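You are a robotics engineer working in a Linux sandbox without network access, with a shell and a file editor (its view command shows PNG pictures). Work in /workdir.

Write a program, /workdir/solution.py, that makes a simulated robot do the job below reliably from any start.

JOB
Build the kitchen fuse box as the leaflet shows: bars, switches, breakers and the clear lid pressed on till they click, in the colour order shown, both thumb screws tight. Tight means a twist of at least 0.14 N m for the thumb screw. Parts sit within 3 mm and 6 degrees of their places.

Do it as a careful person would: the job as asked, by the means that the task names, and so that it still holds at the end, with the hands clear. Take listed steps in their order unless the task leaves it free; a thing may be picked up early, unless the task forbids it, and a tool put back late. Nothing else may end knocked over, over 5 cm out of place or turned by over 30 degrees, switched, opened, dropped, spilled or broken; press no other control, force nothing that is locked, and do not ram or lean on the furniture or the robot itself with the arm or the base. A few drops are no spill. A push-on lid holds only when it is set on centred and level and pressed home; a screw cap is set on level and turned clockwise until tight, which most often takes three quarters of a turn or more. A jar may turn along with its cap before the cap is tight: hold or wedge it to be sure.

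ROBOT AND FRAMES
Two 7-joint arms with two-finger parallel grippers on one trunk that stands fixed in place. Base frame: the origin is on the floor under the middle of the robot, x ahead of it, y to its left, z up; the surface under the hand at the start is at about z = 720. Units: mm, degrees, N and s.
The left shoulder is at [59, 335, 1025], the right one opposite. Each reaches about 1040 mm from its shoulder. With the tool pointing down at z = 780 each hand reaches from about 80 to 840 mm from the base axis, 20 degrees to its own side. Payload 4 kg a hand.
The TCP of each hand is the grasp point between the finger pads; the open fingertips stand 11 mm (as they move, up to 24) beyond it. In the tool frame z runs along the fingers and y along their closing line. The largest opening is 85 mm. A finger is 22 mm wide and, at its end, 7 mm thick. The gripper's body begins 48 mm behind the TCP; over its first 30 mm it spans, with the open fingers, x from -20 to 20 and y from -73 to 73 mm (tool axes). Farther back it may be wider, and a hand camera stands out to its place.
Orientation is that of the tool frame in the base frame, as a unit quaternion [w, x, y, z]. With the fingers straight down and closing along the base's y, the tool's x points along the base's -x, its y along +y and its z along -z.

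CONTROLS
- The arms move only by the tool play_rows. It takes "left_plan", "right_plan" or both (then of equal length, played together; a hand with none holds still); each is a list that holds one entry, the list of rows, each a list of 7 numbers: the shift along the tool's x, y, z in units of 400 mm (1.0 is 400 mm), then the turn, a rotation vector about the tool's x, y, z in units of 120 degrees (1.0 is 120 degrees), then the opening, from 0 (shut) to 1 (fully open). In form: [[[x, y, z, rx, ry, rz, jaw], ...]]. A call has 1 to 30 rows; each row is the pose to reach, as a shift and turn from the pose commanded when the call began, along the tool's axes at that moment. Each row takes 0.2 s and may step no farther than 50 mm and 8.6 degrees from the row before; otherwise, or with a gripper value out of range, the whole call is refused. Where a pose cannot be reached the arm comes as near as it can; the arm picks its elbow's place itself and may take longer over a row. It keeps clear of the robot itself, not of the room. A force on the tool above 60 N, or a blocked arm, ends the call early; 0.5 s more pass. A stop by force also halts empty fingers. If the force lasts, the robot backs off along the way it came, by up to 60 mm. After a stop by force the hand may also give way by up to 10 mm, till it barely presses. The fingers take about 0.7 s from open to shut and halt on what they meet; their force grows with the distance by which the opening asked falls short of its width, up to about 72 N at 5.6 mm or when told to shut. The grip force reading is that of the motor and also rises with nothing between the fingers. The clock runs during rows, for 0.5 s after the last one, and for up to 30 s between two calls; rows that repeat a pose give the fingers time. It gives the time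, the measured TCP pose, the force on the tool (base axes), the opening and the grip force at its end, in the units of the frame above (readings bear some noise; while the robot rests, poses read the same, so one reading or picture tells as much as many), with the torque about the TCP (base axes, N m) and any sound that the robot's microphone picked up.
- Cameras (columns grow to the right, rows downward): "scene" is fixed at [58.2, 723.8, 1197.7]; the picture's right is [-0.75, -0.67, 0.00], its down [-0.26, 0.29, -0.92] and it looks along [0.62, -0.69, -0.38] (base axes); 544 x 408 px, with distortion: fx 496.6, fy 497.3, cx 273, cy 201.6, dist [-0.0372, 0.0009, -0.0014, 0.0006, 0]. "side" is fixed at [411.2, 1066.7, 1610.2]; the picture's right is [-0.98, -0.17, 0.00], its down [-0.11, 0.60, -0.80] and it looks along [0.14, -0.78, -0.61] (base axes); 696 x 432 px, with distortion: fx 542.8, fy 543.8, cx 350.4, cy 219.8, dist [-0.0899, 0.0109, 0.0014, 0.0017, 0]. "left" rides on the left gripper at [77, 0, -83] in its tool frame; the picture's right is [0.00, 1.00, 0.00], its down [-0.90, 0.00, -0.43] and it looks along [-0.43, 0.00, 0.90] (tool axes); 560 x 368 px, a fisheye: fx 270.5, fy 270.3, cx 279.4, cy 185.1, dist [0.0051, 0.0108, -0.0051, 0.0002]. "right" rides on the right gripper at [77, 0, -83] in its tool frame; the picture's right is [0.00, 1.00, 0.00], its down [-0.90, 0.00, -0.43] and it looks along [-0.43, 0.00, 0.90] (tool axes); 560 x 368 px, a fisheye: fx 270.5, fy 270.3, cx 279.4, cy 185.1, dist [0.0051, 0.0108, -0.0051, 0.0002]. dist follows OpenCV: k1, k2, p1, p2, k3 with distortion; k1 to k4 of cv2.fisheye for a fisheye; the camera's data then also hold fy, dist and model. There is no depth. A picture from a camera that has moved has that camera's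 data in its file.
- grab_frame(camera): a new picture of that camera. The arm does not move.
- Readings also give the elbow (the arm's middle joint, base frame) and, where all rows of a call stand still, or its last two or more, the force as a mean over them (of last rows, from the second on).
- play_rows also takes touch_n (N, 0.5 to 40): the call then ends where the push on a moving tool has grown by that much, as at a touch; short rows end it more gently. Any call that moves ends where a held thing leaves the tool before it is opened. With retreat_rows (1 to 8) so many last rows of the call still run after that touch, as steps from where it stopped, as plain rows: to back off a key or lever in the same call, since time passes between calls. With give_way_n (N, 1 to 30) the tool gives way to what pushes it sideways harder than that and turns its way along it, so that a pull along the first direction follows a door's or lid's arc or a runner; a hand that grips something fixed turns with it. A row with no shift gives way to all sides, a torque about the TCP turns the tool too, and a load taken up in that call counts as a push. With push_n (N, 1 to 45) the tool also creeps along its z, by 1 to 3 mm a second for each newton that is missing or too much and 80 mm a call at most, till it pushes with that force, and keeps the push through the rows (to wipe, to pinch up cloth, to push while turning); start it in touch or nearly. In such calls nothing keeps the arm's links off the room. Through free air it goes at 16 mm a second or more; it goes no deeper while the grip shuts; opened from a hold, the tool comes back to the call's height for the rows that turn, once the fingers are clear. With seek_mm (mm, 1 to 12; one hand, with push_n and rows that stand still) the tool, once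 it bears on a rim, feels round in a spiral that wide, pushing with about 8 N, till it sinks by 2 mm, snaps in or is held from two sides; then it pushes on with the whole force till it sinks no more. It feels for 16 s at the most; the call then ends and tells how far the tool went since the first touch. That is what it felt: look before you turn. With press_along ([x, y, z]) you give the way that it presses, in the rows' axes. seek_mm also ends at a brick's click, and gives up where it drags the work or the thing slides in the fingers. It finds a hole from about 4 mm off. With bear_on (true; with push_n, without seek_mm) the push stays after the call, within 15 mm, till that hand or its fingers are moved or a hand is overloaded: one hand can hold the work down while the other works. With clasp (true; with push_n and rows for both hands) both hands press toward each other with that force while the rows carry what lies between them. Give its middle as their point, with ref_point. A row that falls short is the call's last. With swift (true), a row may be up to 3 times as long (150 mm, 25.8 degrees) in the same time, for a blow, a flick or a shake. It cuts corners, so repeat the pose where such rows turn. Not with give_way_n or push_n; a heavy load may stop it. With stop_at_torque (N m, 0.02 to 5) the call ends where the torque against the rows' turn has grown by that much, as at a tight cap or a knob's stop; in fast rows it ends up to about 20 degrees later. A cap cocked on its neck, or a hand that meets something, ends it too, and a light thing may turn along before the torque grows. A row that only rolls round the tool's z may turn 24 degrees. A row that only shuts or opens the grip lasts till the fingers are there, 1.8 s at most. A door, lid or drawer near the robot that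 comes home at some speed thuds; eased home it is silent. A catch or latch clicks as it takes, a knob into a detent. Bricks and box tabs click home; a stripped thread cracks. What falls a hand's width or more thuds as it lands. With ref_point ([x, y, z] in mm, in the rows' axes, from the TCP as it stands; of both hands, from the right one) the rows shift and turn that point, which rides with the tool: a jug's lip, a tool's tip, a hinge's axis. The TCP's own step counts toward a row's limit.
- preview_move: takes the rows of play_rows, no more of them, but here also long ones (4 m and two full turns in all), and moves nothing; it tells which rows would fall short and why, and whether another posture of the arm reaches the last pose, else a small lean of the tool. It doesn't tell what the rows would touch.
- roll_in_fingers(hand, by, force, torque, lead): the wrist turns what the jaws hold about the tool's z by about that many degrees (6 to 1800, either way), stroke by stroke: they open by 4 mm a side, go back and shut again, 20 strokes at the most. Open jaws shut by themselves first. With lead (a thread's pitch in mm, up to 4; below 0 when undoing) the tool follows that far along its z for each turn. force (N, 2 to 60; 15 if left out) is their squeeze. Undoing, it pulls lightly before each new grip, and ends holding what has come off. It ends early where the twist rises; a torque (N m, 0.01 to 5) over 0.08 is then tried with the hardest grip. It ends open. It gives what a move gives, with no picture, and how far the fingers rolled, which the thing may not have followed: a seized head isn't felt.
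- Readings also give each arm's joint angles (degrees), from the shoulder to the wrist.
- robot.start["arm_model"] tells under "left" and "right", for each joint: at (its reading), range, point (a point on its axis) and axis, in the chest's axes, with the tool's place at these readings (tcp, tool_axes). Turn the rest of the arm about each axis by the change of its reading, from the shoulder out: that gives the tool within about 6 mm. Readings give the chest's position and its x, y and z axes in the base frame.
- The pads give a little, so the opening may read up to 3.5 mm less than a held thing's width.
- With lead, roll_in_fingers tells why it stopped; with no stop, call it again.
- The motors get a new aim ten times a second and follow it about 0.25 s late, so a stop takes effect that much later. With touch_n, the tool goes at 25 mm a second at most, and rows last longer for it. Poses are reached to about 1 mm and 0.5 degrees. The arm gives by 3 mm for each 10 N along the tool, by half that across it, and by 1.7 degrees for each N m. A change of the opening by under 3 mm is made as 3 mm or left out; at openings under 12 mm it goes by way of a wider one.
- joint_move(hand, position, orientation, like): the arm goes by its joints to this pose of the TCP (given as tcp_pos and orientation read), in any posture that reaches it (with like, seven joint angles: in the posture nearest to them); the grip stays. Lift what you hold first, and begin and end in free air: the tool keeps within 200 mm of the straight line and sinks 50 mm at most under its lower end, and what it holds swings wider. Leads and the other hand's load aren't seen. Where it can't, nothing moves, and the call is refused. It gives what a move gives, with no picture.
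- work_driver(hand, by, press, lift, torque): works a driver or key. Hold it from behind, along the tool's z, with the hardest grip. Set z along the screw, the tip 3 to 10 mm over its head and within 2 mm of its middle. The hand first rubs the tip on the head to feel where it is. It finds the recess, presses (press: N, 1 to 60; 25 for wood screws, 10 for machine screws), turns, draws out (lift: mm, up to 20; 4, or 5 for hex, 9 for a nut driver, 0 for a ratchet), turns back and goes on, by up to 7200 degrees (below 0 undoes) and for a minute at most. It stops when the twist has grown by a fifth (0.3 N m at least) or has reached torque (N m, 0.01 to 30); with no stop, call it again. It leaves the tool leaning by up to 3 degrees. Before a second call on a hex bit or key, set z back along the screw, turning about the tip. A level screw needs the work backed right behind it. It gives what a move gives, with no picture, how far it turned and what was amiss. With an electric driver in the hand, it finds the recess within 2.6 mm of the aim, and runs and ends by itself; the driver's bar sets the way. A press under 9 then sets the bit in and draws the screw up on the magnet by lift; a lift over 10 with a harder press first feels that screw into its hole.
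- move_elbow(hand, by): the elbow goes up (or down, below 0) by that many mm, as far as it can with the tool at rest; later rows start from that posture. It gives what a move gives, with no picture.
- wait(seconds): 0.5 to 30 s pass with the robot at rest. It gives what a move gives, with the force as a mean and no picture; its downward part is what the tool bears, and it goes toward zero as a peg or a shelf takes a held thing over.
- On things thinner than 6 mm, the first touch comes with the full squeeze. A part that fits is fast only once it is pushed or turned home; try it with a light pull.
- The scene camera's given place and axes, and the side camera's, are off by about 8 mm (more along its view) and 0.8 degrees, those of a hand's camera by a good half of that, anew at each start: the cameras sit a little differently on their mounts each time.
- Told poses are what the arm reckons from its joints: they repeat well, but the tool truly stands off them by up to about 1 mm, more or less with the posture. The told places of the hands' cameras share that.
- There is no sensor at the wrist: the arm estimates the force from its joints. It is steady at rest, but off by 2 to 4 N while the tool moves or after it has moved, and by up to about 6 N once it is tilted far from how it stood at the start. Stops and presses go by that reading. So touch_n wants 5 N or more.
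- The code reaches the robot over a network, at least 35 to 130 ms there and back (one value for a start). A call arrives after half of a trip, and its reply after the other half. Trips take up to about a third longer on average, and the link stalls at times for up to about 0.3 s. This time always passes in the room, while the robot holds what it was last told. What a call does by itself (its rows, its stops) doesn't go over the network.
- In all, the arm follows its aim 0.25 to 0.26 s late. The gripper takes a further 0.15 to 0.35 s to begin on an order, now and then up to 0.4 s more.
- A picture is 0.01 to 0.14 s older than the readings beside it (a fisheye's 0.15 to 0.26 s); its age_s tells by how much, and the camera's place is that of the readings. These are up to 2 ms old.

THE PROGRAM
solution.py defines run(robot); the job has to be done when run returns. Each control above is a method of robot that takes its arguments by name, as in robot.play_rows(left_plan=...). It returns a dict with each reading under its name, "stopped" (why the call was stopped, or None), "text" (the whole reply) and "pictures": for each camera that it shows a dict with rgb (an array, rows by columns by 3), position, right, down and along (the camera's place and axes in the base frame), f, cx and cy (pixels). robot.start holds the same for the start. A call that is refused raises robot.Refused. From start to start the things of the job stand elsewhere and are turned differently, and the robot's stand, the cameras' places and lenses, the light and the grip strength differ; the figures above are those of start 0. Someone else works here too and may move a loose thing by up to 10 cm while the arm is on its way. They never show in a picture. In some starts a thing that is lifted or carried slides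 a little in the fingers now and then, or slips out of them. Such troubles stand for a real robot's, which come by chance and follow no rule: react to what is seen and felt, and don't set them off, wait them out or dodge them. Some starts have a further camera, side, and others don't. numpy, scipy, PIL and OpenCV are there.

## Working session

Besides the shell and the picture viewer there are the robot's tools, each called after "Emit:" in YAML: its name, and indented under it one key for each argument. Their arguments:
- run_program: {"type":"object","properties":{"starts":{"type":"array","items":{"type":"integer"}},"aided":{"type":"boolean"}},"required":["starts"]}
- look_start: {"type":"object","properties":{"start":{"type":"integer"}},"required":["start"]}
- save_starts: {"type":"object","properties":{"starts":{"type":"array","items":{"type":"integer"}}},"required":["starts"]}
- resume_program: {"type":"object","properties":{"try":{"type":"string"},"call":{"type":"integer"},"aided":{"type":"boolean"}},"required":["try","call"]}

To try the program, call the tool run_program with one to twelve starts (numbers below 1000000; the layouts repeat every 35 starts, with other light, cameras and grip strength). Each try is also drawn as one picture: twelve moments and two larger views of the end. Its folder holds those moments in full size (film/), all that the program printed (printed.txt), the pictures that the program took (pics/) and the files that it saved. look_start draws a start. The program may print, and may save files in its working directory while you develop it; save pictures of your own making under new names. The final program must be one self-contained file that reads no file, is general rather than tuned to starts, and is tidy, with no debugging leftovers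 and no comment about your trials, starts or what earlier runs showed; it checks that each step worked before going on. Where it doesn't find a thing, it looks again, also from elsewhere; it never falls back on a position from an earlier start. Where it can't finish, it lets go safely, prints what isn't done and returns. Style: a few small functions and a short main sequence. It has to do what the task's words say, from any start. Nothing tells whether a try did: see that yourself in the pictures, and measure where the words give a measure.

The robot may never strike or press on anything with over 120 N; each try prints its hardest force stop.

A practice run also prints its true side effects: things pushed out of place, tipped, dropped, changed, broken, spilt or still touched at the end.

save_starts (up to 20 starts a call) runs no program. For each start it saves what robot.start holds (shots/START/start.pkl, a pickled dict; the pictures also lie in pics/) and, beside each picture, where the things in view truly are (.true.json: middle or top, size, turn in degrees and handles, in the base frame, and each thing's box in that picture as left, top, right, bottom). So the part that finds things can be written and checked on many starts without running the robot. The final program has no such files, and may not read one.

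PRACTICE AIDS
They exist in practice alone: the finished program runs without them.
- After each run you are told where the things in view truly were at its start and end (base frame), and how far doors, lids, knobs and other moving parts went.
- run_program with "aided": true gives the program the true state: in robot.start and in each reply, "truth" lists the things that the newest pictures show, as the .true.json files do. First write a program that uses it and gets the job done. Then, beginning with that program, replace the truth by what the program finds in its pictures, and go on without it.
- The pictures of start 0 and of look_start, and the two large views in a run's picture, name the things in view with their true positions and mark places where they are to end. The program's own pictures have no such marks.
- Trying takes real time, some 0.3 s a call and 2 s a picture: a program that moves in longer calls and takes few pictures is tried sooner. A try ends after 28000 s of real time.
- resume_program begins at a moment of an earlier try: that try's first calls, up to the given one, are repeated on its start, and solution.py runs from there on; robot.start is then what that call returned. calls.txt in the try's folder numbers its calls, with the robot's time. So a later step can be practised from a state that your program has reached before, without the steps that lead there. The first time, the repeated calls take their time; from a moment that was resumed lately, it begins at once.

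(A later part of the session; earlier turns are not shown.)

Emit:
run_program:
  starts: [2,1]
  aided: true

```text
start 2: the program ran to its end; ended at 2372 s after 1226 calls; force stops 0; side effects: none; picture: runs/018_start2/film.png
truly, at the start (base frame, mm): cable grommet middle [505.0, 118.0, 725.0], turned -79.0 degrees; cable grommet middle [540.0, -4.0, 746.0], turned -90.0 degrees; cable grommet middle [540.0, -68.0, 746.0], turned -90.0 degrees; busbar middle [592.0, -20.0, 743.0], turned -90.0 degrees; fuse box cover middle [707.0, 243.0, 749.0], turned -90.0 degrees; blue neutral bar middle [575.0, -251.0, 739.0], turned -169.0 degrees; green earth bar middle [554.0, -340.0, 739.0], turned 93.0 degrees; main switch middle [755.0, -225.0, 770.0], turned -90.0 degrees; earth leakage switch middle [653.0, -350.0, 770.0], turned -90.0 degrees; purple breaker middle [755.0, -415.0, 770.0], turned -90.0 degrees; blue breaker middle [653.0, -215.0, 770.0], turned -90.0 degrees; black breaker middle [755.0, -325.0, 770.0], turned -90.0 degrees; black breaker middle [653.0, -285.0, 770.0], turned -90.0 degrees; orange breaker middle [653.0, -415.0, 770.0], turned -90.0 degrees; green breaker middle [755.0, -280.0, 770.0], turned -90.0 degrees; blank module middle [536.0, -450.0, 741.0], turned -103.0 degrees
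truly, at the end (base frame, mm): cable grommet middle [790.0, -95.0, 757.0], turned 90.0 degrees; cable grommet middle [790.0, -40.0, 757.0], turned -90.0 degrees; cable grommet middle [790.0, 15.0, 757.0], turned -90.0 degrees; busbar middle [592.0, -20.0, 743.0], turned -90.0 degrees; fuse box cover middle [707.0, 243.0, 749.0], turned -90.0 degrees; blue neutral bar middle [763.0, 3.0, 749.0], turned 90.0 degrees; green earth bar middle [554.0, -340.0, 739.0], turned 93.0 degrees; main switch middle [755.0, -225.0, 770.0], turned -90.0 degrees; earth leakage switch middle [653.0, -350.0, 770.0], turned -90.0 degrees; purple breaker middle [755.0, -415.0, 770.0], turned -90.0 degrees; blue breaker middle [653.0, -215.0, 770.0], turned -90.0 degrees; black breaker middle [755.0, -325.0, 770.0], turned -90.0 degrees; black breaker middle [653.0, -285.0, 770.0], turned -90.0 degrees; orange breaker middle [653.0, -415.0, 770.0], turned -90.0 degrees; green breaker middle [755.0, -280.0, 770.0], turned -90.0 degrees; blank module middle [536.0, -450.0, 741.0], turned -103.0 degrees
Trouble: the blue bar is not where it was
Not done: blue bar, green bar, busbar, main switch, earth leakage switch, purple breaker, blue breaker, black breaker, black breaker, orange breaker, green breaker, blank module, cover, thumb screw, thumb screw, clear lid
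calls 1226 pics 249 t 2372.2 real 3429 cpu 958

start 1: the program ran to its end; ended at 2204 s after 1210 calls; force stops 0; side effects: none; picture: runs/018_start1/film.png
truly, at the start (base frame, mm): cable grommet middle [524.0, 231.0, 746.0], turned -123.0 degrees; cable grommet middle [540.0, 146.0, 746.0], turned -90.0 degrees; cable grommet middle [540.0, 82.0, 746.0], turned -90.0 degrees; busbar middle [592.0, 130.0, 743.0], turned -90.0 degrees; fuse box cover middle [707.0, 393.0, 749.0], turned -90.0 degrees; blue neutral bar middle [503.0, -131.0, 734.0], turned 86.0 degrees; green earth bar middle [519.0, -199.0, 738.0], turned -170.0 degrees; main switch middle [755.0, -75.0, 770.0], turned -90.0 degrees; earth leakage switch middle [653.0, -200.0, 770.0], turned -90.0 degrees; purple breaker middle [755.0, -265.0, 770.0], turned -90.0 degrees; blue breaker middle [653.0, -65.0, 770.0], turned -90.0 degrees; black breaker middle [755.0, -175.0, 770.0], turned -90.0 degrees; black breaker middle [653.0, -135.0, 770.0], turned -90.0 degrees; orange breaker middle [653.0, -265.0, 770.0], turned -90.0 degrees; green breaker middle [755.0, -130.0, 770.0], turned -90.0 degrees; blank module middle [755.0, -220.0, 765.0], turned -90.0 degrees
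truly, at the end (base frame, mm): cable grommet middle [790.0, 56.0, 757.0], turned -90.0 degrees; cable grommet middle [790.0, 112.0, 757.0], turned -90.0 degrees; cable grommet middle [790.0, 166.0, 757.0], turned -90.0 degrees; busbar middle [562.0, -234.0, 743.0], turned -60.0 degrees; fuse box cover middle [707.0, 111.0, 789.0], turned -90.0 degrees; blue neutral bar middle [763.0, 153.0, 749.0], turned 90.0 degrees; green earth bar middle [763.0, 69.0, 749.0], turned 90.0 degrees; main switch middle [707.0, 28.0, 776.0], turned -90.0 degrees; earth leakage switch middle [707.0, 65.0, 776.0], turned -90.0 degrees; purple breaker middle [707.0, 93.0, 776.0], turned -90.0 degrees; blue breaker middle [707.0, 111.0, 776.0], turned -89.0 degrees; black breaker middle [707.0, 148.0, 776.0], turned -90.0 degrees; black breaker middle [707.0, 129.0, 776.0], turned -90.0 degrees; orange breaker middle [707.0, 166.0, 776.0], turned -90.0 degrees; green breaker middle [706.0, 185.0, 776.0], turned -90.0 degrees; blank module middle [706.0, 203.0, 771.0], turned 90.0 degrees
Trouble: the busbar does not click
Trouble: the busbar does not click
Trouble: the box is not to be seen
The fuse box is built.
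calls 1210 pics 133 t 2203.5 real 4052 cpu 177
```

```bash
cd /workdir && cat > lg.sh <<'E'
#!/bin/bash
grep -v "  fly \|\. joint" runs/$1/dev.txt | sed 's/ r[0-9]*\]/]/; s/stopped in row [0-9]* ([a-z]* hand): //; s/  */ /g' | cut -c1-${2:-190}
E
chmod +x lg.sh; ./lg.sh 018_start1 | sed -n 23,400p | grep -v "play_ {'touch\|\] box\|play_ {} " | cut -c1-170
```

```text
[109 t195] HOP grommet [540.3 82. 746.4] up[-0. -0. 1.] yaw91 left w32 lean 15>15 cost 4.6 to [790.2 165.5 773. ] up [0. 0. 1.]
[112 t231] sight grommet [ 0.4 -0.3 -0.2 -0. 0.1 -0.5] [0.66, 0.66] TRUE cable grommet [-0.8 0.3 -0.2] yaw-90.0 tilt0
[122 t248] load [-0.2 0.3 0.4 -0.1 -0.3 0.2] 0.57 w32.0 g[-0.3 0. 1. ] TRUE cable grommet [0.2 0.2 1.6] yaw-91.0 tilt0
[126 t251] load [-0.2 0.2 0.3 -0. -0.1 0.1] 0.67 w32.0 g[-0.3 0. 1. ] TRUE cable grommet [0.4 0.7 1.8] yaw-90.0 tilt0
[132 t259] in at [-0.3 -0.3 15.7 -0.3 0.3 -0.1] release 16.0
[138 t265] sight grommet [-0.7 -0.2 -2. -0.1 1.5 0.1] [0.8, 0.19, 0.8] TRUE cable grommet [-0.3 1.1 1.9] yaw-90.0 tilt0
[138 t265] check [2.1 1.5]
[138 t265] FITTED grommet
[138 t265] HOP grommet [540.2 145.2 746.4] up[-0. 0. 1.] yaw-90 left w32 lean 15>15 cost 4.6 to [790.3 110.5 773. ] up [0. 0. 1.]
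[143 t272] sight grommet [ 0. 0.1 -0.2 -0. 0.1 -0.4] [0.7, 0.7] TRUE cable grommet [-0.2 0.7 -0.2] yaw-90.0 tilt0
[153 t288] load [-1.5 0.3 1.9 -0.1 -1.6 -0. ] 0.57 w32.0 g[-0.3 -0. 1. ] TRUE cable grommet [1. 0.5 2.7] yaw-90.0 tilt0
[157 t291] load [ 0. 0. 0.1 -0. 0.3 -0. ] 0.62 w32.0 g[-0.3 0. 1. ] TRUE cable grommet [0.6 0.6 3. ] yaw-90.0 tilt1
[159 t294] in at [-0.3 -0.2 25.4 -0. -0. 0. ] release 16.0
[166 t302] sight grommet [-0.9 0.2 -1.7 -0. 1.5 -0.3] [0.78, 0.32, 0.78] TRUE cable grommet [0.2 0.4 1.9] yaw-90.0 tilt0
[166 t302] check [1.9 1.5]
[166 t302] FITTED grommet
[166 t302] HOP grommet [523.8 230.1 746.4] up[-0. -0. 1.] yaw58 left w32 lean 15>15 cost 5.0 to [790.3 55.5 773. ] up [0. 0. 1.]
[171 t311] sight grommet [ 0.4 0.5 -0.2 0. 0.1 -1. ] [0.63, 0.63] TRUE cable grommet [-0.2 0.4 -0.2] yaw-123.0 tilt0
[181 t328] load [-0.5 0.2 0.3 -0.1 -1.5 0. ] 0.47 w32.0 g[-0.3 -0. 1. ] TRUE cable grommet [-0. 1. 1.5] yaw-90.0 tilt0
[185 t332] load [-0.1 0. 0.3 -0. 0.4 0. ] 0.50 w32.0 g[-0.3 0. 1. ] TRUE cable grommet [0.5 0.6 1.4] yaw-90.0 tilt2
[191 t340] in at [-1. 0.3 13.8 -0.2 0.3 -0.2] release 16.0
[197 t346] sight grommet [-1. -0.4 -2. -0.2 1.6 0.1] [0.8, 0.21, 0.79] TRUE cable grommet [0.1 0.8 2. ] yaw-90.0 tilt0
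[197 t346] check [2.2 1.7]
[197 t346] FITTED grommet
[197 t346] HOP blue bar [ 503. -130.8 733.5] up[0. 0. 1.] yaw86 left w56 lean 15>15 cost 6.8 to [762.7 152.5 748.5] up [0. 0. 1.]
[201 t352] sight blue bar [-0.1 -1.4 -0.5 0. 0. 0.1] [0.45, 0.46] TRUE blue neutral bar [0.1 1.2 1. ] yaw86.0 tilt0
[209 t363] load [-0.2 0.3 0.1 -0.2 0.6 0.1] 0.60 w56.2 g[-0.3 0. 1. ] TRUE blue neutral bar [0.7 1. 0.5] yaw90.0 tilt0
[213 t368] load [ 0.1 0.1 -0.1 -0.1 0.6 0. ] 0.56 w56.2 g[-0.2 0. 1. ] TRUE blue neutral bar [-0.3 0.2 1.2] yaw90.0 tilt1
[215 t372] in at [-0.3 0. 1.6 -0.2 -0.3 -0.3] release 0.0
[216 t374] . play_ {'push_n': 25} [760.6 152.4 770.6] F [-9.5 1.3 27. ] M [0.37, 0.08, 0.07] heard: snap
[216 t374] pressed [-1. 0.3 -0.1 -0.1 -1.1 -0.2] True
[222 t381] sight blue bar [ -0.2 -0.1 -0.6 -1.7 0.2 179.2] [0.39, 0.39, 0.39] TRUE blue neutral bar [-0.1 1. 1.4] yaw90.0 tilt0
[222 t381] check [0.6 1.4]
[222 t381] FITTED blue bar
[222 t381] search green bar [ 518.3 -198.6 738.9] up[ 0.9 0.4 -0.1] yaw10
[236 t408] found [ 518.4 -198.1 737.7] up[ 0.9 0.4 -0. ] yaw10 0.67 TRUE green earth bar [ 0.6 -0.9 0.3] yaw-170.0 tilt94
[236 t408] HOP green bar [ 518.4 -198.1 737.7] up[ 0.9 0.4 -0. ] yaw10 left w56 lean 25>0 cost 18.7 to [ 568. -104. 739.] up [-1. -0. 0.]
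[242 t427] sight green bar [-0.5 -1.9 -0.9 0.1 0. -0.5] [0.59, 0.59] TRUE green earth bar [1.1 1. 1.2] yaw-170.0 tilt94
[250 t440] load [-0.7 0.4 1.1 -0.2 -1.7 0.1] 0.60 w56.2 g[-0. -0. 1.] TRUE green earth bar [-1.2 0.5 1.4] yaw-89.0 tilt91
[254 t445] HOP green bar [ 567.5 -104.3 739. ] up[-1. 0. -0.] yaw-90 left w56 lean 45>45 cost 12.8 to [ 568. -104. 745.5] up [0. 0. 1.]
[258 t456] sight green bar [-0.9 2. -1.7 0. 0. -0. ] [0.42, 0.42] TRUE green earth bar [ 0.4 -0.7 1.7] yaw-90.0 tilt90
[266 t471] load [-0.3 0.2 0.5 0.1 0.2 -0.2] 0.43 w56.2 g[-0.7 -0. 0.7] TRUE green earth bar [0.6 0.8 1.6] yaw90.0 tilt1
[270 t477] HOP green bar [ 568.4 -103.8 745.5] up[-0. -0. 1.] yaw-90 left w56 lean 15>15 cost 4.1 to [762.8 68.5 748.5] up [0. 0. 1.]
[276 t485] sight green bar [ 1.1 0.2 -0. 0. 0.1 -1. ] [0.54, 0.54] TRUE green earth bar [-0.5 0.5 0.5] yaw90.0 tilt0
[284 t496] load [-0.6 0.1 0. 0.2 0.6 -0.4] 0.51 w56.2 g[-0.3 0. 1. ] TRUE green earth bar [-0.3 0.1 -0. ] yaw91.0 tilt0
[288 t500] load [ 0.1 0.1 -0.2 0.1 0.7 -0.1] 0.59 w56.2 g[-0.2 0. 1. ] TRUE green earth bar [-0.6 0.9 0.4] yaw90.0 tilt0
[290 t505] in at [-0.2 0. 1.8 -0.1 -0.3 0. ] release 0.0
[291 t507] . play_ {'push_n': 25} [761. 68.4 768.7] F [-8.4 2.6 26.6] M [0.19, 0.02, -0.16] heard: snap
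[291 t507] pressed [-0.7 0.1 0.4 0. -1. 0. ] True
[297 t514] sight green bar [ 0.3 0.7 0.9 -0.1 -1.3 -0.3] [0.35, 0.33, 0.35] TRUE green earth bar [-0.8 -0.1 -0.2] yaw90.0 tilt0
[297 t514] check [1.2 1.3]
[297 t514] FITTED green bar
[297 t514] HOP busbar [592. 129.2 742.8] up[-0. -0. 1.] yaw90 left w12 lean 0>0 cost 3.6 to [663.8 138.4 745.8] up [0. 0. 1.]
[301 t520] sight busbar [ 0.9 0.1 -0.4 -0.1 0. -0.1] [0.53, 0.53] TRUE busbar [-0.9 0.7 0.6] yaw-90.0 tilt0
[311 t534] load [-0.2 0.2 0.1 -0.1 -0.2 0.1] 0.61 w11.9 g[-0. 0. 1.] TRUE busbar [-0.3 0.6 1.2] yaw-90.0 tilt0
[315 t538] load [ 0.1 0. 0. 0. -0.2 0. ] 0.56 w11.9 g[-0. -0. 1.] TRUE busbar [-0.7 0.4 0.9] yaw-90.0 tilt0
[317 t543] in at [ 0.1 -0.2 -0.1 -0.1 -0. -0.1] release 0.0
[318 t545] . play_ {'push_n': 25} [653.7 180.4 766.7] F [-5.4 1.5 26.1] M [0.42, 0.1, 0.12] 
[319 t547] . play_ {'push_n': 35} [654. 180.4 766.6] F [-6.9 1.8 36.6] M [0.41, 0.28, 0.08] 
[320 t549] . play_ {'push_n': 45} [653.9 180.3 766.4] F [-10. 3. 48.] M [0.32, 0.41, 0.06] 
[321 t551] . play_ {'push_n': 45} [654.1 180.3 766.4] F [-10. 3.1 48.2] M [0.28, 0.42, 0.05] 
[321 t551] Trouble: the busbar does not click
[325 t557] load [-0.1 -0.2 0.2 -0.1 0.1 0. ] 0.53 w11.9 g[-0. -0. 1.] TRUE busbar [-1.1 0.1 1.2] yaw-60.0 tilt1
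[329 t565] search busbar [ 563.1 -235.1 742.8] up[0. 0. 1.] yaw120
[345 t597] found [ 561.8 -234. 742.8] up[-0. 0. 1.] yaw120 0.71 TRUE busbar [ 0.2 -1. 0.2] yaw-60.0 tilt0
[345 t597] HOP busbar [ 561.8 -234. 742.8] up[-0. 0. 1.] yaw120 left w12 lean 0>0 cost 3.3 to [663.8 138.4 745.8] up [0. 0. 1.]
[351 t610] sight busbar [ 1.2 -1.4 -0.8 -0.1 -0. -0. ] [0.66, 0.66] TRUE busbar [-1. 0.3 1. ] yaw-60.0 tilt0
[361 t625] load [-0.4 0.2 0.5 -0. -1.1 0. ] 0.56 w11.9 g[-0. -0. 1.] TRUE busbar [-1. 0.3 0.8] yaw-90.0 tilt0
[365 t629] load [ 0. -0.1 -0.3 0.4 0. 0.1] 0.57 w11.9 g[-0. 0. 1.] TRUE busbar [-1.1 -0. 0.5] yaw-90.0 tilt1
[367 t634] in at [ 0.1 0.4 -0.2 -0. 0. 0.2] release 0.0
[368 t636] . play_ {'push_n': 25} [653.1 180.2 766.5] F [-5.2 0.7 26.6] M [0.59, 0.16, 0.09] 
[369 t638] . play_ {'push_n': 35} [653.4 180.1 766.5] F [-6.2 1.4 37.2] M [0.35, 0.25, -0.03] 
[370 t640] . play_ {'push_n': 45} [653.6 180. 766.4] F [-9.1 2.6 47.4] M [0.4, 0.31, -0.06] 
[371 t642] . play_ {'push_n': 45} [653.7 180.1 766.4] F [-9. 1.9 48.6] M [0.41, 0.31, -0.05] 
[371 t642] Trouble: the busbar does not click
[375 t648] load [-0. -0.1 0.1 -0.1 0.3 0. ] 0.50 w11.9 g[-0. -0. 1.] TRUE busbar [-1.6 0.1 1.2] yaw-60.0 tilt1
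[379 t656] GIVING UP busbar
[379 t656] HOP main switch [754.7 -74.8 770.3] up[-0. -0. 1.] yaw90 right w36 lean 15>15 cost 2.0 to [706.8 26.8 776.1] up [0. 0. 1.]
[387 t672] sight main switch [0.8 0.6 0.6 0. 0.1 0.1] [0.75, 0.75] TRUE main switch [-0.5 -0.8 -0.9] yaw-90.0 tilt0
[395 t683] load [-0.1 0.2 1. 0. 0.3 -0.1] 0.66 w36.0 g[-0.3 0. 1. ] TRUE main switch [-0.2 -0.4 -0.1] yaw-90.0 tilt1
[399 t687] load [-0.1 0. 0.2 0. 0.1 -0.1] 0.68 w36.0 g[-0.2 0. 1. ] TRUE main switch [-0.2 -1. -0. ] yaw-90.0 tilt1
[401 t692] in at [ 0.4 0.5 1.1 -0.2 -0.3 0.1] release -0.0
[402 t694] . play_ {'push_n': 25} [693.7 26.8 804.2] F [-4.7 -2.9 23.7] M [0.0, 0.09, 0.15] 
[403 t697] . play_ {'push_n': 35} [693.8 27. 803.2] F [-5.6 -3.1 34.3] M [-0.31, 0.06, 0.05] heard: snap
[403 t697] pressed [-0.4 0.5 -0.8 0.5 -2. 0.1] True
[409 t704] sight main switch [-0. 0.9 0.4 0.2 0.2 -0. ] [0.68, 0.68, 0.68] TRUE main switch [ 0.4 -0.7 -0.6] yaw-90.0 tilt0
[409 t704] check [1. 0.3]
[409 t704] FITTED main switch
[409 t704] HOP earth leakage switch [ 652.8 -199. 770.3] up[-0. -0. 1.] yaw90 left w45 lean 30>30 cost 4.4 to [706.8 64. 776.1] up [0. 0. 1.]
[417 t720] sight earth leakage switch [ 1.6 -0.6 1.5 0. -0.1 0. ] [0.69, 0.69] TRUE earth leakage switch [-1.4 -0.4 -1.8] yaw-90.0 tilt0
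[425 t732] load [-0.6 0.2 0.6 -0. 0.2 -0. ] 0.52 w44.6 g[-0.5 -0. 0.9] TRUE earth leakage switch [-1. -0.6 -0.7] yaw-90.0 tilt0
[429 t738] load [-0.3 0. 0.6 -0.1 0.1 0. ] 0.57 w44.6 g[-0.5 -0. 0.9] TRUE earth leakage switch [-1.1 -0.6 0. ] yaw-90.0 tilt0
[431 t742] in at [ 0.1 -0.1 1.2 0.1 -0. 0. ] release -0.0
[432 t745] . play_ {'push_n': 25} [706. 75.5 817.2] F [-4.8 1.2 23.9] M [0.25, 0.26, 0.18] 
[433 t747] . play_ {'push_n': 35} [706.4 75.6 816. ] F [-5.8 2.7 34.1] M [0.06, 0.45, 0.24] heard: snap
[433 t747] pressed [ 0. 0.3 -0.3 -0.9 -0.7 -0. ] True
[439 t754] sight earth leakage switch [0.2 0.4 0.8 0.2 0.1 0.3] [0.63, 0.63, 0.63] TRUE earth leakage switch [-0.2 -0.3 -0.8] yaw-90.0 tilt0
[439 t754] check [0.9 0.4]
[439 t754] FITTED earth leakage switch
[439 t754] HOP purple breaker [ 754.8 -263.9 770.3] up[-0. 0. 1.] yaw90 right w45 lean 30>30 cost 7.3 to [706.8 91.9 776.1] up [0. 0. 1.]
[449 t772] sight purple breaker [ 0.7 -0.3 0.1 -0.1 0. 0.1] [0.75, 0.75] TRUE purple breaker [-0.4 -0.8 -0.3] yaw-90.0 tilt0
[457 t785] load [-0.5 0.3 -0.4 -0.2 -0.2 0.2] 0.47 w44.6 g[-0.5 -0. 0.9] TRUE purple breaker [-0.7 -0. 0.4] yaw-90.0 tilt0
[461 t791] load [-0.1 0. 0.2 -0. -0.1 0.1] 0.52 w44.6 g[-0.5 0. 0.9] TRUE purple breaker [-0.4 -0.5 0.3] yaw-90.0 tilt0
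[463 t795] in at [ 0.5 0.2 0.7 -0.1 -0.2 0.1] release -0.0
[464 t797] . play_ {'push_n': 25} [706.3 93.9 813.6] F [ 1.2 -2.7 23.8] M [0.04, 0.78, 0.2] heard: snap
[464 t797] pressed [ 0.3 -0.2 -0.5 0.9 -0.3 -0.1] True
[470 t803] sight purple breaker [ 0.3 0. 1.3 0.4 -0.6 -0.2] [0.65, 0.64, 0.46] TRUE purple breaker [-0.3 -1.3 -3.4] yaw-90.0 tilt0
[470 t803] check [1.3 0.7]
[470 t803] FITTED purple breaker
[470 t803] HOP blue breaker [652.8 -64.7 770.3] up[-0. -0. 1.] yaw90 left w45 lean 0>0 cost 2.7 to [706.8 110.5 776.1] up [0. 0. 1.]
[478 t820] sight blue breaker [ 1.2 -1.2 -0.2 0. 0. 0. ] [0.76, 0.76] TRUE blue breaker [-1. 0.9 -0.1] yaw-90.0 tilt0
[486 t831] load [ 0.1 0.1 0.6 0.2 -0.1 0.4] 0.58 w44.6 g[-0. 0. 1.] TRUE blue breaker [-0.4 0.5 -0.1] yaw-90.0 tilt0
[490 t836] load [-0.3 -0. 0.1 0. -0.8 0.1] 0.49 w44.6 g[-0. 0. 1.] TRUE blue breaker [-0.6 0.1 -0.3] yaw-90.0 tilt0
[492 t841] in at [ 0.2 0.7 1.3 -0.3 0.1 0.1] release -0.0
[493 t843] . play_ {'push_n': 25} [706. 116.5 813.5] F [-5.6 2. 25.2] M [0.27, -0.05, -0.11] 
[494 t846] . play_ {'push_n': 35} [705.9 116.7 812.1] F [-6.7 5. 36. ] M [-0.1, 0.2, -0.01] heard: snap
[494 t846] pressed [-0.1 0.5 -0.6 -1.2 -1. 0.3] True
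[500 t852] sight blue breaker [ 0.2 -0.4 0.1 -0.5 -0.1 1.1] [0.64, 0.64, 0.58] TRUE blue breaker [-0.5 0.5 -0.4] yaw-89.0 tilt0
[500 t852] check [0.4 1.2]
[500 t852] FITTED blue breaker
[500 t852] HOP black breaker [ 652.8 -134.4 770.3] up[-0. -0. 1.] yaw90 left w45 lean 15>15 cost 3.9 to [706.8 129.1 776.1] up [0. 0. 1.]
[504 t857] sight black breaker [ 1.3 -0.9 -0.3 0. 0.1 0. ] [0.71, 0.71] TRUE black breaker [-1.1 0.3 0.1] yaw-90.0 tilt0
[512 t868] load [-0.4 0.1 -0. 0.1 -0.3 0.4] 0.58 w44.6 g[-0.3 0. 1. ] TRUE black breaker [-0.7 0. 0.1] yaw-90.0 tilt0
[516 t874] load [-0.1 0.1 -0. -0.1 -0.1 -0. ] 0.60 w44.6 g[-0.3 -0. 1. ] TRUE black breaker [-0.6 -0.1 0.8] yaw-90.0 tilt0
[518 t878] in at [ 0.5 0.1 0.9 -0.2 -0.3 -0. ] release -0.0
[519 t881] . play_ {'push_n': 25} [705.5 141. 812.6] F [-6. 2.1 26.4] M [-0.1, -0.01, 0.14] 
[520 t883] . play_ {'push_n': 35} [706.1 140.4 811.3] F [-5.4 1. 35.6] M [-0.19, 0.05, 0.07] heard: snap
[520 t883] pressed [ 0.2 0.3 -0.9 -1.1 -1.2 -0. ] True
[526 t889] sight black breaker [ 0.1 -0.2 -0.4 -0.4 0.2 0.7] [0.58, 0.58, 0.55] TRUE black breaker [-0.9 0.4 0.5] yaw-90.0 tilt0
[526 t889] check [0.5 0.8]
[526 t889] FITTED black breaker
[526 t889] HOP black breaker [ 754.7 -174.4 770.3] up[-0. -0. 1.] yaw90 right w45 lean 0>0 cost 6.9 to [580. 112. 770.2] up [0. 0. 1.]
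[532 t907] sight black breaker [ 0.4 0.3 -0.2 0.1 0.1 0.1] [0.71, 0.71] TRUE black breaker [-0.1 -1. -0.1] yaw-90.0 tilt0
[540 t920] load [-0.3 0. 1. -0. 0.1 -0. ] 0.66 w44.6 g[-0. 0. 1.] TRUE black breaker [ 0.6 -0.4 0.7] yaw0.0 tilt0
[544 t926] HOP black breaker [579.2 111.7 770.3] up[-0. 0. 1.] yaw-180 left w45 lean 0>0 cost 2.2 to [706.8 147.7 776.1] up [0. 0. 1.]
[550 t939] sight black breaker [ 2.8 -1.7 0.4 -0. 0. 0.6] [0.75, 0.75] TRUE black breaker [-2. 1. -0.6] yaw0.0 tilt0
[558 t953] load [-0.3 0.1 -0.7 -0. -0.3 0.4] 0.58 w44.6 g[-0. 0. 1.] TRUE black breaker [-0.5 0.9 0.6] yaw-91.0 tilt0
[562 t959] load [-0.3 -0. 0.1 0.1 -0.6 0.1] 0.56 w44.6 g[-0. 0. 1.] TRUE black breaker [-1. 0.2 0.4] yaw-90.0 tilt0
[564 t964] in at [ 0.4 0.6 1.5 -0.3 0.2 -0. ] release -0.0
[565 t966] . play_ {'push_n': 25} [706. 152.1 812.1] F [-1.2 1. 25.1] M [-0.03, 0.26, -0.04] heard: snap
[565 t966] pressed [ 0. -0.1 0. -0.5 -0.4 0.1] True
[571 t972] sight black breaker [ 0.2 -0.3 -0.3 -0.3 0.2 0.3] [0.52, 0.52, 0.51] TRUE black breaker [-1.1 0.6 0. ] yaw-90.0 tilt0
[571 t972] check [0.5 0.5]
[571 t972] FITTED black breaker
[571 t972] HOP orange breaker [ 653. -264.1 770.3] up[-0. -0. 1.] yaw90 left w45 lean 45>45 cost 7.6 to [706.7 166.3 776.1] up [0. 0. 1.]
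[577 t980] sight orange breaker [ 0.7 0.5 -0.2 0. 0.1 0.1] [0.64, 0.64] TRUE orange breaker [-0.7 -1.4 -0. ] yaw-90.0 tilt0
[587 t995] load [-0.1 0.1 -0. 0.1 -0.2 0. ] 0.46 w44.6 g[-0.7 -0. 0.7] TRUE orange breaker [-0.8 -1.9 0.6] yaw-90.0 tilt1
[591 t1000] load [-0.1 0. 0.2 -0.1 0.2 0.1] 0.56 w44.6 g[-0.7 -0. 0.7] TRUE orange breaker [-0.3 -1.3 0.4] yaw-90.0 tilt0
[593 t1005] in at [-0.2 -0.6 0.9 -0.3 0.1 -0. ] release -0.0
[594 t1007] . play_ {'push_n': 25} [706.1 186. 810.3] F [-1.2 1.5 25.2] M [-0.2, 0.33, 0.09] heard: snap
[594 t1007] pressed [-0.1 0. -0.6 -1. -0.4 0. ] True
[600 t1014] sight orange breaker [ 0.2 -0.7 1. 0.1 -0.3 0.3] [0.44, 0.45, 0.43] TRUE orange breaker [-1.3 -0.9 -0.7] yaw-90.0 tilt0
[600 t1014] check [1.2 0.4]
[600 t1014] FITTED orange breaker
[600 t1014] HOP green breaker [ 754.6 -129.2 770.3] up[-0. 0. 1.] yaw90 right w18 lean 15>15 cost 6.1 to [580. 112. 770.2] up [0. 0. 1.]
[608 t1033] sight green breaker [ 0.5 0.1 -0.1 0. 0.1 -0. ] [0.7, 0.7] TRUE green breaker [-0.1 -0.8 -0.1] yaw-90.0 tilt0
[616 t1048] load [-0.5 0.2 0.4 0.1 -0.1 -0. ] 0.68 w17.6 g[-0.3 0. 1. ] TRUE green breaker [-0.4 -0.4 0.4] yaw0.0 tilt0
[620 t1054] HOP green breaker [579.6 112.1 770.2] up[ 0. -0. 1.] yaw180 left w45 lean 0>0 cost 2.2 to [706.7 184.9 776.1] up [0. 0. 1.]
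[626 t1065] sight green breaker [ 0.8 -1. -0.1 -0. 0.1 0.2] [0.75, 0.75] TRUE green breaker [-1.4 0.9 -0.1] yaw0.0 tilt0
[634 t1078] load [ 0. 0.1 -0.1 0.1 -0.2 0.3] 0.60 w44.6 g[-0. -0. 1.] TRUE green breaker [-1. 0.3 0.2] yaw-91.0 tilt0
[638 t1084] load [-0.2 0. -0.2 0.1 -0.9 0. ] 0.49 w44.6 g[-0. -0. 1.] TRUE green breaker [-0.9 0.9 -0.1] yaw-90.0 tilt0
[640 t1088] in at [ 0.3 -0.2 1.2 0.4 -0.1 -0.1] release -0.0
[641 t1091] . play_ {'push_n': 25} [706.4 189.2 812.1] F [-4. 0.4 24.7] M [0.22, 0.14, -0.06] heard: snap
[641 t1091] pressed [ 0.2 -0.5 -0.2 -0.1 -0.5 -0.1] True
[647 t1096] sight green breaker [ 0.2 -0.6 -0.1 -0.2 0.1 -0.1] [0.56, 0.56, 0.57] TRUE green breaker [-1. 0.7 0.2] yaw-90.0 tilt0
[647 t1096] check [0.6 0.2]
[647 t1096] FITTED green breaker
[647 t1096] HOP blank module [ 754.7 -218.9 765.5] up[0. 0. 1.] yaw-90 right w18 lean 0>0 cost 6.7 to [ 608. -140. 765.5] up [0. 0. 1.]
[653 t1116] sight blank module [-0. -0.2 -0.5 0.1 -0.1 -0.2] [0.79, 0.79] TRUE blank module [ 0.3 -0.9 0. ] yaw-90.0 tilt0
[662 t1132] load [-0.4 0.1 0.2 -0.2 -0.2 0. ] 0.52 w17.6 g[-0. 0. 1.] TRUE blank module [-0.7 -1.9 0.2] yaw150.0 tilt0
[666 t1138] HOP blank module [ 608.3 -140.8 765.5] up[-0. -0. 1.] yaw150 left w45 lean 0>0 cost 3.0 to [706.7 203.5 771.4] up [0. 0. 1.]
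[674 t1154] sight blank module [ 0.5 -1.8 -0. -0.1 -0.1 0. ] [0.74, 0.74] TRUE blank module [-0.8 0.6 -0.5] yaw150.0 tilt0
[684 t1170] load [ 0.2 0.1 1. 0.1 -0.1 0.2] 0.51 w44.6 g[-0. -0. 1.] TRUE blank module [-0.8 -0.1 -0.2] yaw90.0 tilt0
[688 t1175] load [ 0. -0. -0. 0. 0.1 0.1] 0.41 w44.6 g[0. 0. 1.] TRUE blank module [-0.9 0.2 0.2] yaw90.0 tilt1
[690 t1179] in at [ 0.2 0. 1.1 -0.1 0. -0.1] release -0.0
[691 t1182] . play_ {'push_n': 25} [706.3 207.6 813.1] F [-5.8 1. 26.8] M [-0.13, 0.22, -0.04] heard: snap
[691 t1182] pressed [ 0.4 -0.6 -0.5 -0.3 -0.4 -0.2] True
[697 t1188] sight blank module [ 0.3 -0.8 0.5 -0.3 0.4 179.9] [0.69, 0.69, 0.68] TRUE blank module [-1. 0.3 -0.2] yaw90.0 tilt0
[697 t1188] check [1. 0.3]
[697 t1188] FITTED blank module
[697 t1188] HOP cover [707. 391.6 748.5] up[-0. -0. 1.] yaw90 left w12 lean 15>15 cost 3.9 to [706.8 110.5 789. ] up [0. 0. 1.]
[701 t1193] sight cover [ 1.2 1.4 1.6 -0.1 0.2 0. ] [0.47, 0.47] TRUE fuse box cover [-1.1 0. -1.1] yaw-90.0 tilt0
[709 t1205] load [-0.8 -0.2 1.6 0. 0. -0.1] 0.54 w11.9 g[-0.3 -0. 1. ] TRUE fuse box cover [-0.8 -0. -0.3] yaw-90.0 tilt1
[713 t1210] load [-0. -0. -0.1 0. -0. 0. ] 0.51 w11.9 g[-0.3 -0. 1. ] TRUE fuse box cover [-0.5 -0.3 0.1] yaw-90.0 tilt0
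[721 t1222] in at [ 0.2 -1.9 0.6 -0.3 -0.3 -0.9] release 0.0
[727 t1228] Trouble: the box is not to be seen
[727 t1228] FITTED cover
[727 t1228] search thumb screw [588.7 -44.1 741.9] up[ 1. 0. -0.] yaw117
[743 t1259] found [585.8 -42.1 741.9] up[ 1. 0. -0.] yaw116 0.57 TRUE main switch [121.2 69.1 34.1] yaw-90.0 tilt0
[743 t1259] HOP thumb screw [585.8 -42.1 741.9] up[ 1. 0. -0.] yaw116 left w20 lean 0>0 cost 10.6 to [676. 352. 741.9] up [ 0. -1. 0.]
[749 t1281] sight thumb screw [ 0.1 -1.4 -0.1 0. -0.1 0. ] [0.54, 0.54] TRUE main switch [121.1 70.4 34.2] yaw-90.0 tilt0
[760 t1305] load [ 0.2 0.1 1.4 -0. 1.3 0. ] 0.40 w19.4 g[0. 0. 1.] TRUE blank module [ 29.2 -150.5 -3.1] yaw90.0 tilt0
[764 t1311] HOP thumb screw [676.1 351.5 741.9] up[-0. -1. -0.] yaw-124 left w20 lean 30>60 cost 4.7 to [645.9 3.9 795.8] up [0. 0. 1.]
[768 t1316] sight thumb screw [-0.7 0.7 -0.6 -0. -0. 0.2] [0.61, 0.61] TRUE blank module [ 30.6 -151.2 29.7] yaw90.0 tilt0
[776 t1330] load [ 1.1 -0.1 0.2 0. 0.1 0. ] 0.44 w19.4 g[-0.9 -0. 0.5] TRUE main switch [ 60.4 22.8 -49.3] yaw-90.0 tilt0
[780 t1333] load [ 0. -0. 0. 0. 0.1 0. ] 0.41 w19.4 g[-0.9 0. 0.5] TRUE main switch [ 65. 24.7 -47. ] yaw-90.0 tilt0
[786 t1341] in at [-0.7 0.3 6.3 0.3 0.3 -0. ] release 4.7
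[793 t1348] sight thumb screw [ 0.9 1.2 0.9 -0. -0. 0. ] [0.69, 0.66, 0.69] TRUE main switch [ 64. 23.3 -15.3] yaw-90.0 tilt0
[793 t1348] check [1.7 0.1]
[924 t1645] sight thumb screw [-1.3 -0.1 -1.6 -0. 0.1 13.6] [0.8, 0.78, 0.82] TRUE main switch [ 63.8 23. -13.5] yaw-90.0 tilt0
[924 t1645] check [2.1 1.4]
[939 t1669] sight thumb screw [-2.2 -0.1 -3.2 0.4 -0. 14.4] [0.76, 0.83, 0.8] TRUE main switch [ 64.5 23. -11.7] yaw-90.0 tilt0
[939 t1669] check [3.9 0.7]
[959 t1700] sight thumb screw [-0.5 0.6 -1. -0.1 -1. 9.8] [0.75, 0.81, 0.82] TRUE main switch [ 63.5 22.5 -13.3] yaw-90.0 tilt0
[959 t1700] check [1.3 5.3]
[959 t1700] FITTED thumb screw
[959 t1700] HOP thumb screw [552.1 19.9 747. ] up[-0. 0. 1.] yaw-177 left w20 lean 15>15 cost 0.6 to [766.9 215.5 795.8] up [0. 0. 1.]
[962 t1704] sight thumb screw [ 1.6 3.8 -0.2 -0. 0. -13.8] [0.71, 0.71] TRUE main switch [153.3 2.3 29.2] yaw-90.0 tilt0
[972 t1720] load [-0.4 0.1 -0. -0. -0.1 -0. ] 0.40 w20.2 g[-0.3 -0. 1. ] TRUE blank module [-59.5 -14.6 -53.1] yaw90.0 tilt0
[976 t1723] load [1.3 0.3 0.1 0. 1.7 0. ] 0.28 w20.2 g[-0.3 0. 1. ] TRUE blank module [-64.8 -11.6 -53.8] yaw90.0 tilt0
[978 t1727] in at [ 0.1 -0.4 4.9 -0.4 0. -0.1] release 4.7
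[984 t1733] sight thumb screw [-0.9 1.5 0.2 0.1 0.2 -0.1] [0.81, 0.7, 0.8] TRUE cable grommet [ 19.1 -50.8 -35.2] yaw-90.0 tilt0
[984 t1733] check [1.8 0.2]
[1115 t2041] sight thumb screw [ -1.1 -2.4 -1.6 0.1 0.4 -27.5] [0.75, 0.67, 0.8] TRUE cable grommet [ 19.8 -48.5 -32.4] yaw-90.0 tilt0
[1115 t2041] check [3. 2.6]
[1165 t2139] sight thumb screw [ -1.6 -1. -2.8 0.1 0.8 -26.6] [0.73, 0.82, 0.72] TRUE cable grommet [ 20.1 -48.2 -31.2] yaw-90.0 tilt0
[1165 t2139] check [3.4 3.5]
[1165 t2139] FITTED thumb screw
[1165 t2139] HOP clear lid [562.3 390.6 749.3] up[ 0. -0. 1.] yaw-89 left w53 lean 1>0 cost 1.4 to [708. 111.5 806.5] up [0. 0. 1.]
[1168 t2145] sight clear lid [ 4.7 2.8 -0.8 -0.2 -0. -1. ] [0.37, 0.55] TRUE blank module [ 140. -191.4 22.5] yaw90.0 tilt0
[1176 t2160] load [-1.1 0. 0.8 0. 0.1 0.3] 0.30 w53.6 g[-0. 0. 1.] TRUE fuse box cover [ -0.3 -0.9 -51.7] yaw-90.0 tilt0
```

```bash
cd /workdir && ./lg.sh 018_start1 200 | awk -F'[][ ]' '$2>=697' | grep -v "play_ {} " | cut -c1-170 | sed -n '1,16p;38,70p'; echo; ./lg.sh 018_start1 200 | tail -12;  ./lg.sh 018_start1 200 | grep "play_ {} " | awk -F'[][ ]' '$2>=793 && $2<=960' | cut -c1-130
```

```text
 grommet [540.3 82. 746.4] up[-0. -0. 1.] yaw91 0.67
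 grommet [540.2 145.2 746.4] up[-0. 0. 1.] yaw-90 0.64
 grommet [523.8 230.1 746.4] up[-0. -0. 1.] yaw58 0.62
 blue bar [ 503. -130.8 733.5] up[0. 0. 1.] yaw86 0.54
 green bar [ 518.3 -198.6 738.9] up[ 0.9 0.4 -0.1] yaw10 0.61
 busbar [592. 129.2 742.8] up[-0. -0. 1.] yaw90 0.44
 main switch [754.7 -74.8 770.3] up[-0. -0. 1.] yaw90 0.63
 earth leakage switch [ 652.8 -199. 770.3] up[-0. -0. 1.] yaw90 0.67
 purple breaker [ 754.8 -263.9 770.3] up[-0. 0. 1.] yaw90 0.72
 blue breaker [652.8 -64.7 770.3] up[-0. -0. 1.] yaw90 0.76
 black breaker [ 652.8 -134.4 770.3] up[-0. -0. 1.] yaw90 0.67
 black breaker [ 754.7 -174.4 770.3] up[-0. -0. 1.] yaw90 0.66
 orange breaker [ 653. -264.1 770.3] up[-0. -0. 1.] yaw90 0.65
 green breaker [ 754.6 -129.2 770.3] up[-0. 0. 1.] yaw90 0.57
 blank module [ 754.7 -218.9 765.5] up[0. 0. 1.] yaw-90 0.77
 cover [707. 391.6 748.5] up[-0. -0. 1.] yaw90 0.51
[743 t1259] HOP thumb screw [585.8 -42.1 741.9] up[ 1. 0. -0.] yaw116 left w20 lean 0>0 cost 10.6 to [676. 352. 741.9] up [ 0. -1. 0.]
[749 t1281] sight thumb screw [ 0.1 -1.4 -0.1 0. -0.1 0. ] [0.54, 0.54] TRUE main switch [121.1 70.4 34.2] yaw-90.0 tilt0
[760 t1305] load [ 0.2 0.1 1.4 -0. 1.3 0. ] 0.40 w19.4 g[0. 0. 1.] TRUE blank module [ 29.2 -150.5 -3.1] yaw90.0 tilt0
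[764 t1311] HOP thumb screw [676.1 351.5 741.9] up[-0. -1. -0.] yaw-124 left w20 lean 30>60 cost 4.7 to [645.9 3.9 795.8] up [0. 0. 1.]
[768 t1316] sight thumb screw [-0.7 0.7 -0.6 -0. -0. 0.2] [0.61, 0.61] TRUE blank module [ 30.6 -151.2 29.7] yaw90.0 tilt0
[776 t1330] load [ 1.1 -0.1 0.2 0. 0.1 0. ] 0.44 w19.4 g[-0.9 -0. 0.5] TRUE main switch [ 60.4 22.8 -49.3] yaw-90.0 tilt0
[776 t1330] box [-1.06, -3.19, -1.02, -0.19, -0.15, -1.4] [0.42, 0.45]
[780 t1333] load [ 0. -0. 0. 0. 0.1 0. ] 0.41 w19.4 g[-0.9 0. 0.5] TRUE main switch [ 65. 24.7 -47. ] yaw-90.0 tilt0
[780 t1333] box [0.7, -1.53, -1.08, -0.19, -0.15, -1.06] [0.47, 0.45]
[782 t1337] . play_ {'touch_n': 6} [625.1 -6.3 825.8] F [-3.5 0.3 1.3] M [-0.03, -0.05, -0.27] touch
[784 t1339] . play_ {'touch_n': 6} [625.8 -4.6 825.7] F [-3.3 -1. -0.6] M [0.02, -0.24, -0.2] touch
[786 t1341] in at [-0.7 0.3 6.3 0.3 0.3 -0. ] release 4.7
[793 t1348] box [0.68, -1.62, -0.96, -0.22, -0.12, -0.96] [0.47, 0.47]
[793 t1348] sight thumb screw [ 0.9 1.2 0.9 -0. -0. 0. ] [0.69, 0.66, 0.69] TRUE main switch [ 64. 23.3 -15.3] yaw-90.0 tilt0
[793 t1348] check [1.7 0.1]
[797 t1353] box [2.7, -0.71, -0.15, -0.2, -0.33, -0.98] [0.65, 0.66]
[924 t1645] box [3.32, -1.02, -0.08, -0.23, -0.34, -0.91] [0.63, 0.64]
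[924 t1645] sight thumb screw [-1.3 -0.1 -1.6 -0. 0.1 13.6] [0.8, 0.78, 0.82] TRUE main switch [ 63.8 23. -13.5] yaw-90.0 tilt0
[924 t1645] check [2.1 1.4]
[927 t1648] box [3.37, -0.9, -0.28, -0.26, -0.34, -0.84] [0.62, 0.62]
[939 t1669] box [3.34, -0.98, -0.31, -0.25, -0.34, -0.86] [0.63, 0.64]
[939 t1669] sight thumb screw [-2.2 -0.1 -3.2 0.4 -0. 14.4] [0.76, 0.83, 0.8] TRUE main switch [ 64.5 23. -11.7] yaw-90.0 tilt0
[939 t1669] check [3.9 0.7]
[942 t1671] box [3.29, -1.3, -0.29, -0.2, -0.34, -0.95] [0.65, 0.65]
[959 t1700] box [2.93, -1.23, -0.68, -0.17, -0.37, -1.01] [0.54, 0.52]
[959 t1700] sight thumb screw [-0.5 0.6 -1. -0.1 -1. 9.8] [0.75, 0.81, 0.82] TRUE main switch [ 63.5 22.5 -13.3] yaw-90.0 tilt0
[959 t1700] check [1.3 5.3]
[959 t1700] FITTED thumb screw
[959 t1700] HOP thumb screw [552.1 19.9 747. ] up[-0. 0. 1.] yaw-177 left w20 lean 15>15 cost 0.6 to [766.9 215.5 795.8] up [0. 0. 1.]
[962 t1704] sight thumb screw [ 1.6 3.8 -0.2 -0. 0. -13.8] [0.71, 0.71] TRUE main switch [153.3 2.3 29.2] yaw-90.0 tilt0
[972 t1720] load [-0.4 0.1 -0. -0. -0.1 -0. ] 0.40 w20.2 g[-0.3 -0. 1. ] TRUE blank module [-59.5 -14.6 -53.1] yaw90.0 tilt0
[972 t1720] box [2.98, -0.96, 0.97, -0.27, -0.22, -0.89] [0.4, 0.4]
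[976 t1723] load [1.3 0.3 0.1 0. 1.7 0. ] 0.28 w20.2 g[-0.3 0. 1. ] TRUE blank module [-64.8 -11.6 -53.8] yaw90.0 tilt0

[1194 t2181] . play_ {'touch_n': 6} [706.2 114.2 841.8] F [0. 0. 0.1] M [-0.29, -0.18, -0.08] touch
[1196 t2184] . play_ {'touch_n': 6} [707.2 114.4 841.2] F [-2.2 -0.9 1.6] M [-0.28, -0.36, -0.09] touch
[1198 t2186] . play_ {'touch_n': 6} [705.7 114.5 840.3] F [ 0.9 -0.6 1.5] M [-0.47, -0.26, -0.11] touch
[1200 t2188] . play_ {'touch_n': 6} [707. 112. 835.7] F [-1.4 -0.4 1.8] M [-0.14, -0.2, -0.02] touch
[1200 t2188] in at [ 0.4 -1.9 4.3 0.7 0.1 -0. ] release -0.0
[1201 t2191] . play_ {'push_n': 25} [706.6 110.3 831.3] F [-1.4 -1.9 24. ] M [0.19, 0.25, -0.21] heard: snap
[1201 t2191] pressed [-0. -3.6 -0.1 0.3 -0.4 -0.2] True
[1207 t2197] box [0.03, -0.27, -0.02, -0.23, -0.21, -0.7] [0.44, 0.46]
[1207 t2197] sight clear lid [ 0.3 -0.9 0. 0.5 0.1 -0.2] [0.6, 0.47, 0.47] TRUE fuse box cover [ -1. 0.4 -17.5] yaw-90.0 tilt0
[1207 t2197] check [1. 0.5]
[1207 t2197] FITTED clear lid
[1210 t2204] The fuse box is built.
[801 t1362] . play_ {} [642.4 10.1 826. ] F [-1.8 0. 4. ] M [-0.13, -0.23, -0.1] 
[805 t1371] . play_ {} [642.4 9.8 826.3] F [-5.1 1.9 5.5] M [-0.18, -0.41, -0.01] 
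[809 t1381] . play_ {} [642.4 10.2 824.8] F [-6.2 3. 1.8] M [-0.22, -0.47, -0.06] 
[813 t1391] . play_ {} [642.4 9.6 825.5] F [-4.7 4. 3.8] M [-0.33, -0.27, -0.08] 
[817 t1400] . play_ {} [642.3 10.2 825.2] F [-2.6 3.2 3.5] M [-0.22, -0.29, 0.01] 
[821 t1409] . play_ {} [642.5 10.4 825.3] F [-4.4 3. 3.2] M [-0.05, -0.41, -0.08] 
[825 t1418] . play_ {} [642.6 10.2 824.9] F [-3.1 2.7 3.7] M [-0.17, -0.31, -0.03] 
[829 t1428] . play_ {} [642.6 10.2 824.8] F [-3.6 2.3 4.1] M [-0.2, -0.19, -0.04] 
[833 t1437] . play_ {} [642.4 10.3 823.9] F [-2. -0.6 2.2] M [-0.27, -0.33, -0.09] 
[837 t1446] . play_ {} [642.6 10.1 824.2] F [-3.3 3.3 2.1] M [-0.19, -0.35, 0.0] 
[841 t1455] . play_ {} [642.5 10.1 823.7] F [-3.9 3.3 2. ] M [-0.19, -0.39, -0.1] 
[845 t1465] . play_ {} [642.6 10.6 823.2] F [-3. -0.3 1.8] M [0.1, -0.34, -0.05] 
[849 t1476] . play_ {} [642.9 10.5 823.4] F [-4.7 1.4 4.5] M [-0.09, -0.31, -0.07] 
[853 t1485] . play_ {} [642.8 10.6 824. ] F [-5.5 1.8 4.5] M [-0.15, -0.47, 0.0] 
[857 t1495] . play_ {} [642.7 10.3 821. ] F [-2.4 0.1 -3.3] M [-0.08, -0.23, 0.01] 
[861 t1504] . play_ {} [642.9 10.6 824.6] F [-4.5 3.6 5.9] M [-0.21, -0.28, -0.12] 
[865 t1514] . play_ {} [642.4 10.6 820.3] F [-3.7 2.3 -4.4] M [-0.16, -0.32, -0.02] 
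[869 t1524] . play_ {} [642.9 10.3 823.7] F [-5.4 3.9 4.6] M [-0.23, -0.33, -0.06] 
[873 t1534] . play_ {} [642.7 10.3 820.4] F [-3.5 2.9 0.2] M [-0.12, -0.41, -0.05] 
[877 t1543] . play_ {} [642.9 10.9 822.1] F [-2.5 1.7 3.2] M [-0.12, -0.23, 0.01] 
[881 t1552] . play_ {} [642.7 9. 821.9] F [-0.3 1.6 1.9] M [-0.43, -0.34, -0.03] 
[885 t1563] . play_ {} [642.9 10.3 820.9] F [-1.6 0.9 2.2] M [-0.1, -0.3, 0.0] 
[889 t1574] . play_ {} [643. 10.7 821.4] F [-1.5 0.6 1.1] M [-0.15, -0.24, 0.05] 
[893 t1585] . play_ {} [642.6 10.1 821.3] F [-1.4 0.5 1.4] M [-0.34, -0.29, 0.16] 
[897 t1595] . play_ {} [642.9 10.4 821.6] F [-1.7 1.1 2.4] M [-0.23, -0.49, -0.02] 
[901 t1604] . play_ {} [642.8 9.8 821.6] F [-3. 1.2 2.1] M [-0.19, -0.34, 0.0] 
[905 t1615] . play_ {} [642.7 10.8 821.1] F [-3.8 0.1 1.6] M [-0.41, -0.33, 0.01] 
[909 t1622] . play_ {} [636.1 4.5 821.5] F [-0.6 1.5 0.8] M [-0.13, -0.24, -0.03] the torque grew by the amount asked
[913 t1631] . play_ {} [642.8 9.9 821.3] F [-2. 0. 1.2] M [-0.12, -0.36, 0.0] 
[917 t1638] . play_ {} [635.8 4.4 821.3] F [-2. 0.5 2.6] M [-0.12, -0.37, 0.0] the torque grew by the amount asked
[931 t1658] . play_ {} [642.7 9.1 826.5] F [-5. -0.6 2.7] M [-0.2, -0.33, 0.09] 
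[934 t1664] . play_ {} [638.1 2. 829.8] F [-2.9 0.6 1.8] M [-0.12, -0.32, -0.08] the held thing left the tool
[946 t1681] . play_ {} [642.7 9.7 825.7] F [-2.9 0.6 0.5] M [-0.28, -0.27, 0.07] 
[950 t1689] . play_ {} [637.3 4.8 825.8] F [-0.8 0.5 1.1] M [0.27, -0.09, 0.09] the torque grew by the amount asked
[954 t1694] . play_ {} [637.4 4.7 825.8] F [-2.5 0.8 1. ] M [-0.08, -0.33, -0.08] the torque grew by the amount asked
```

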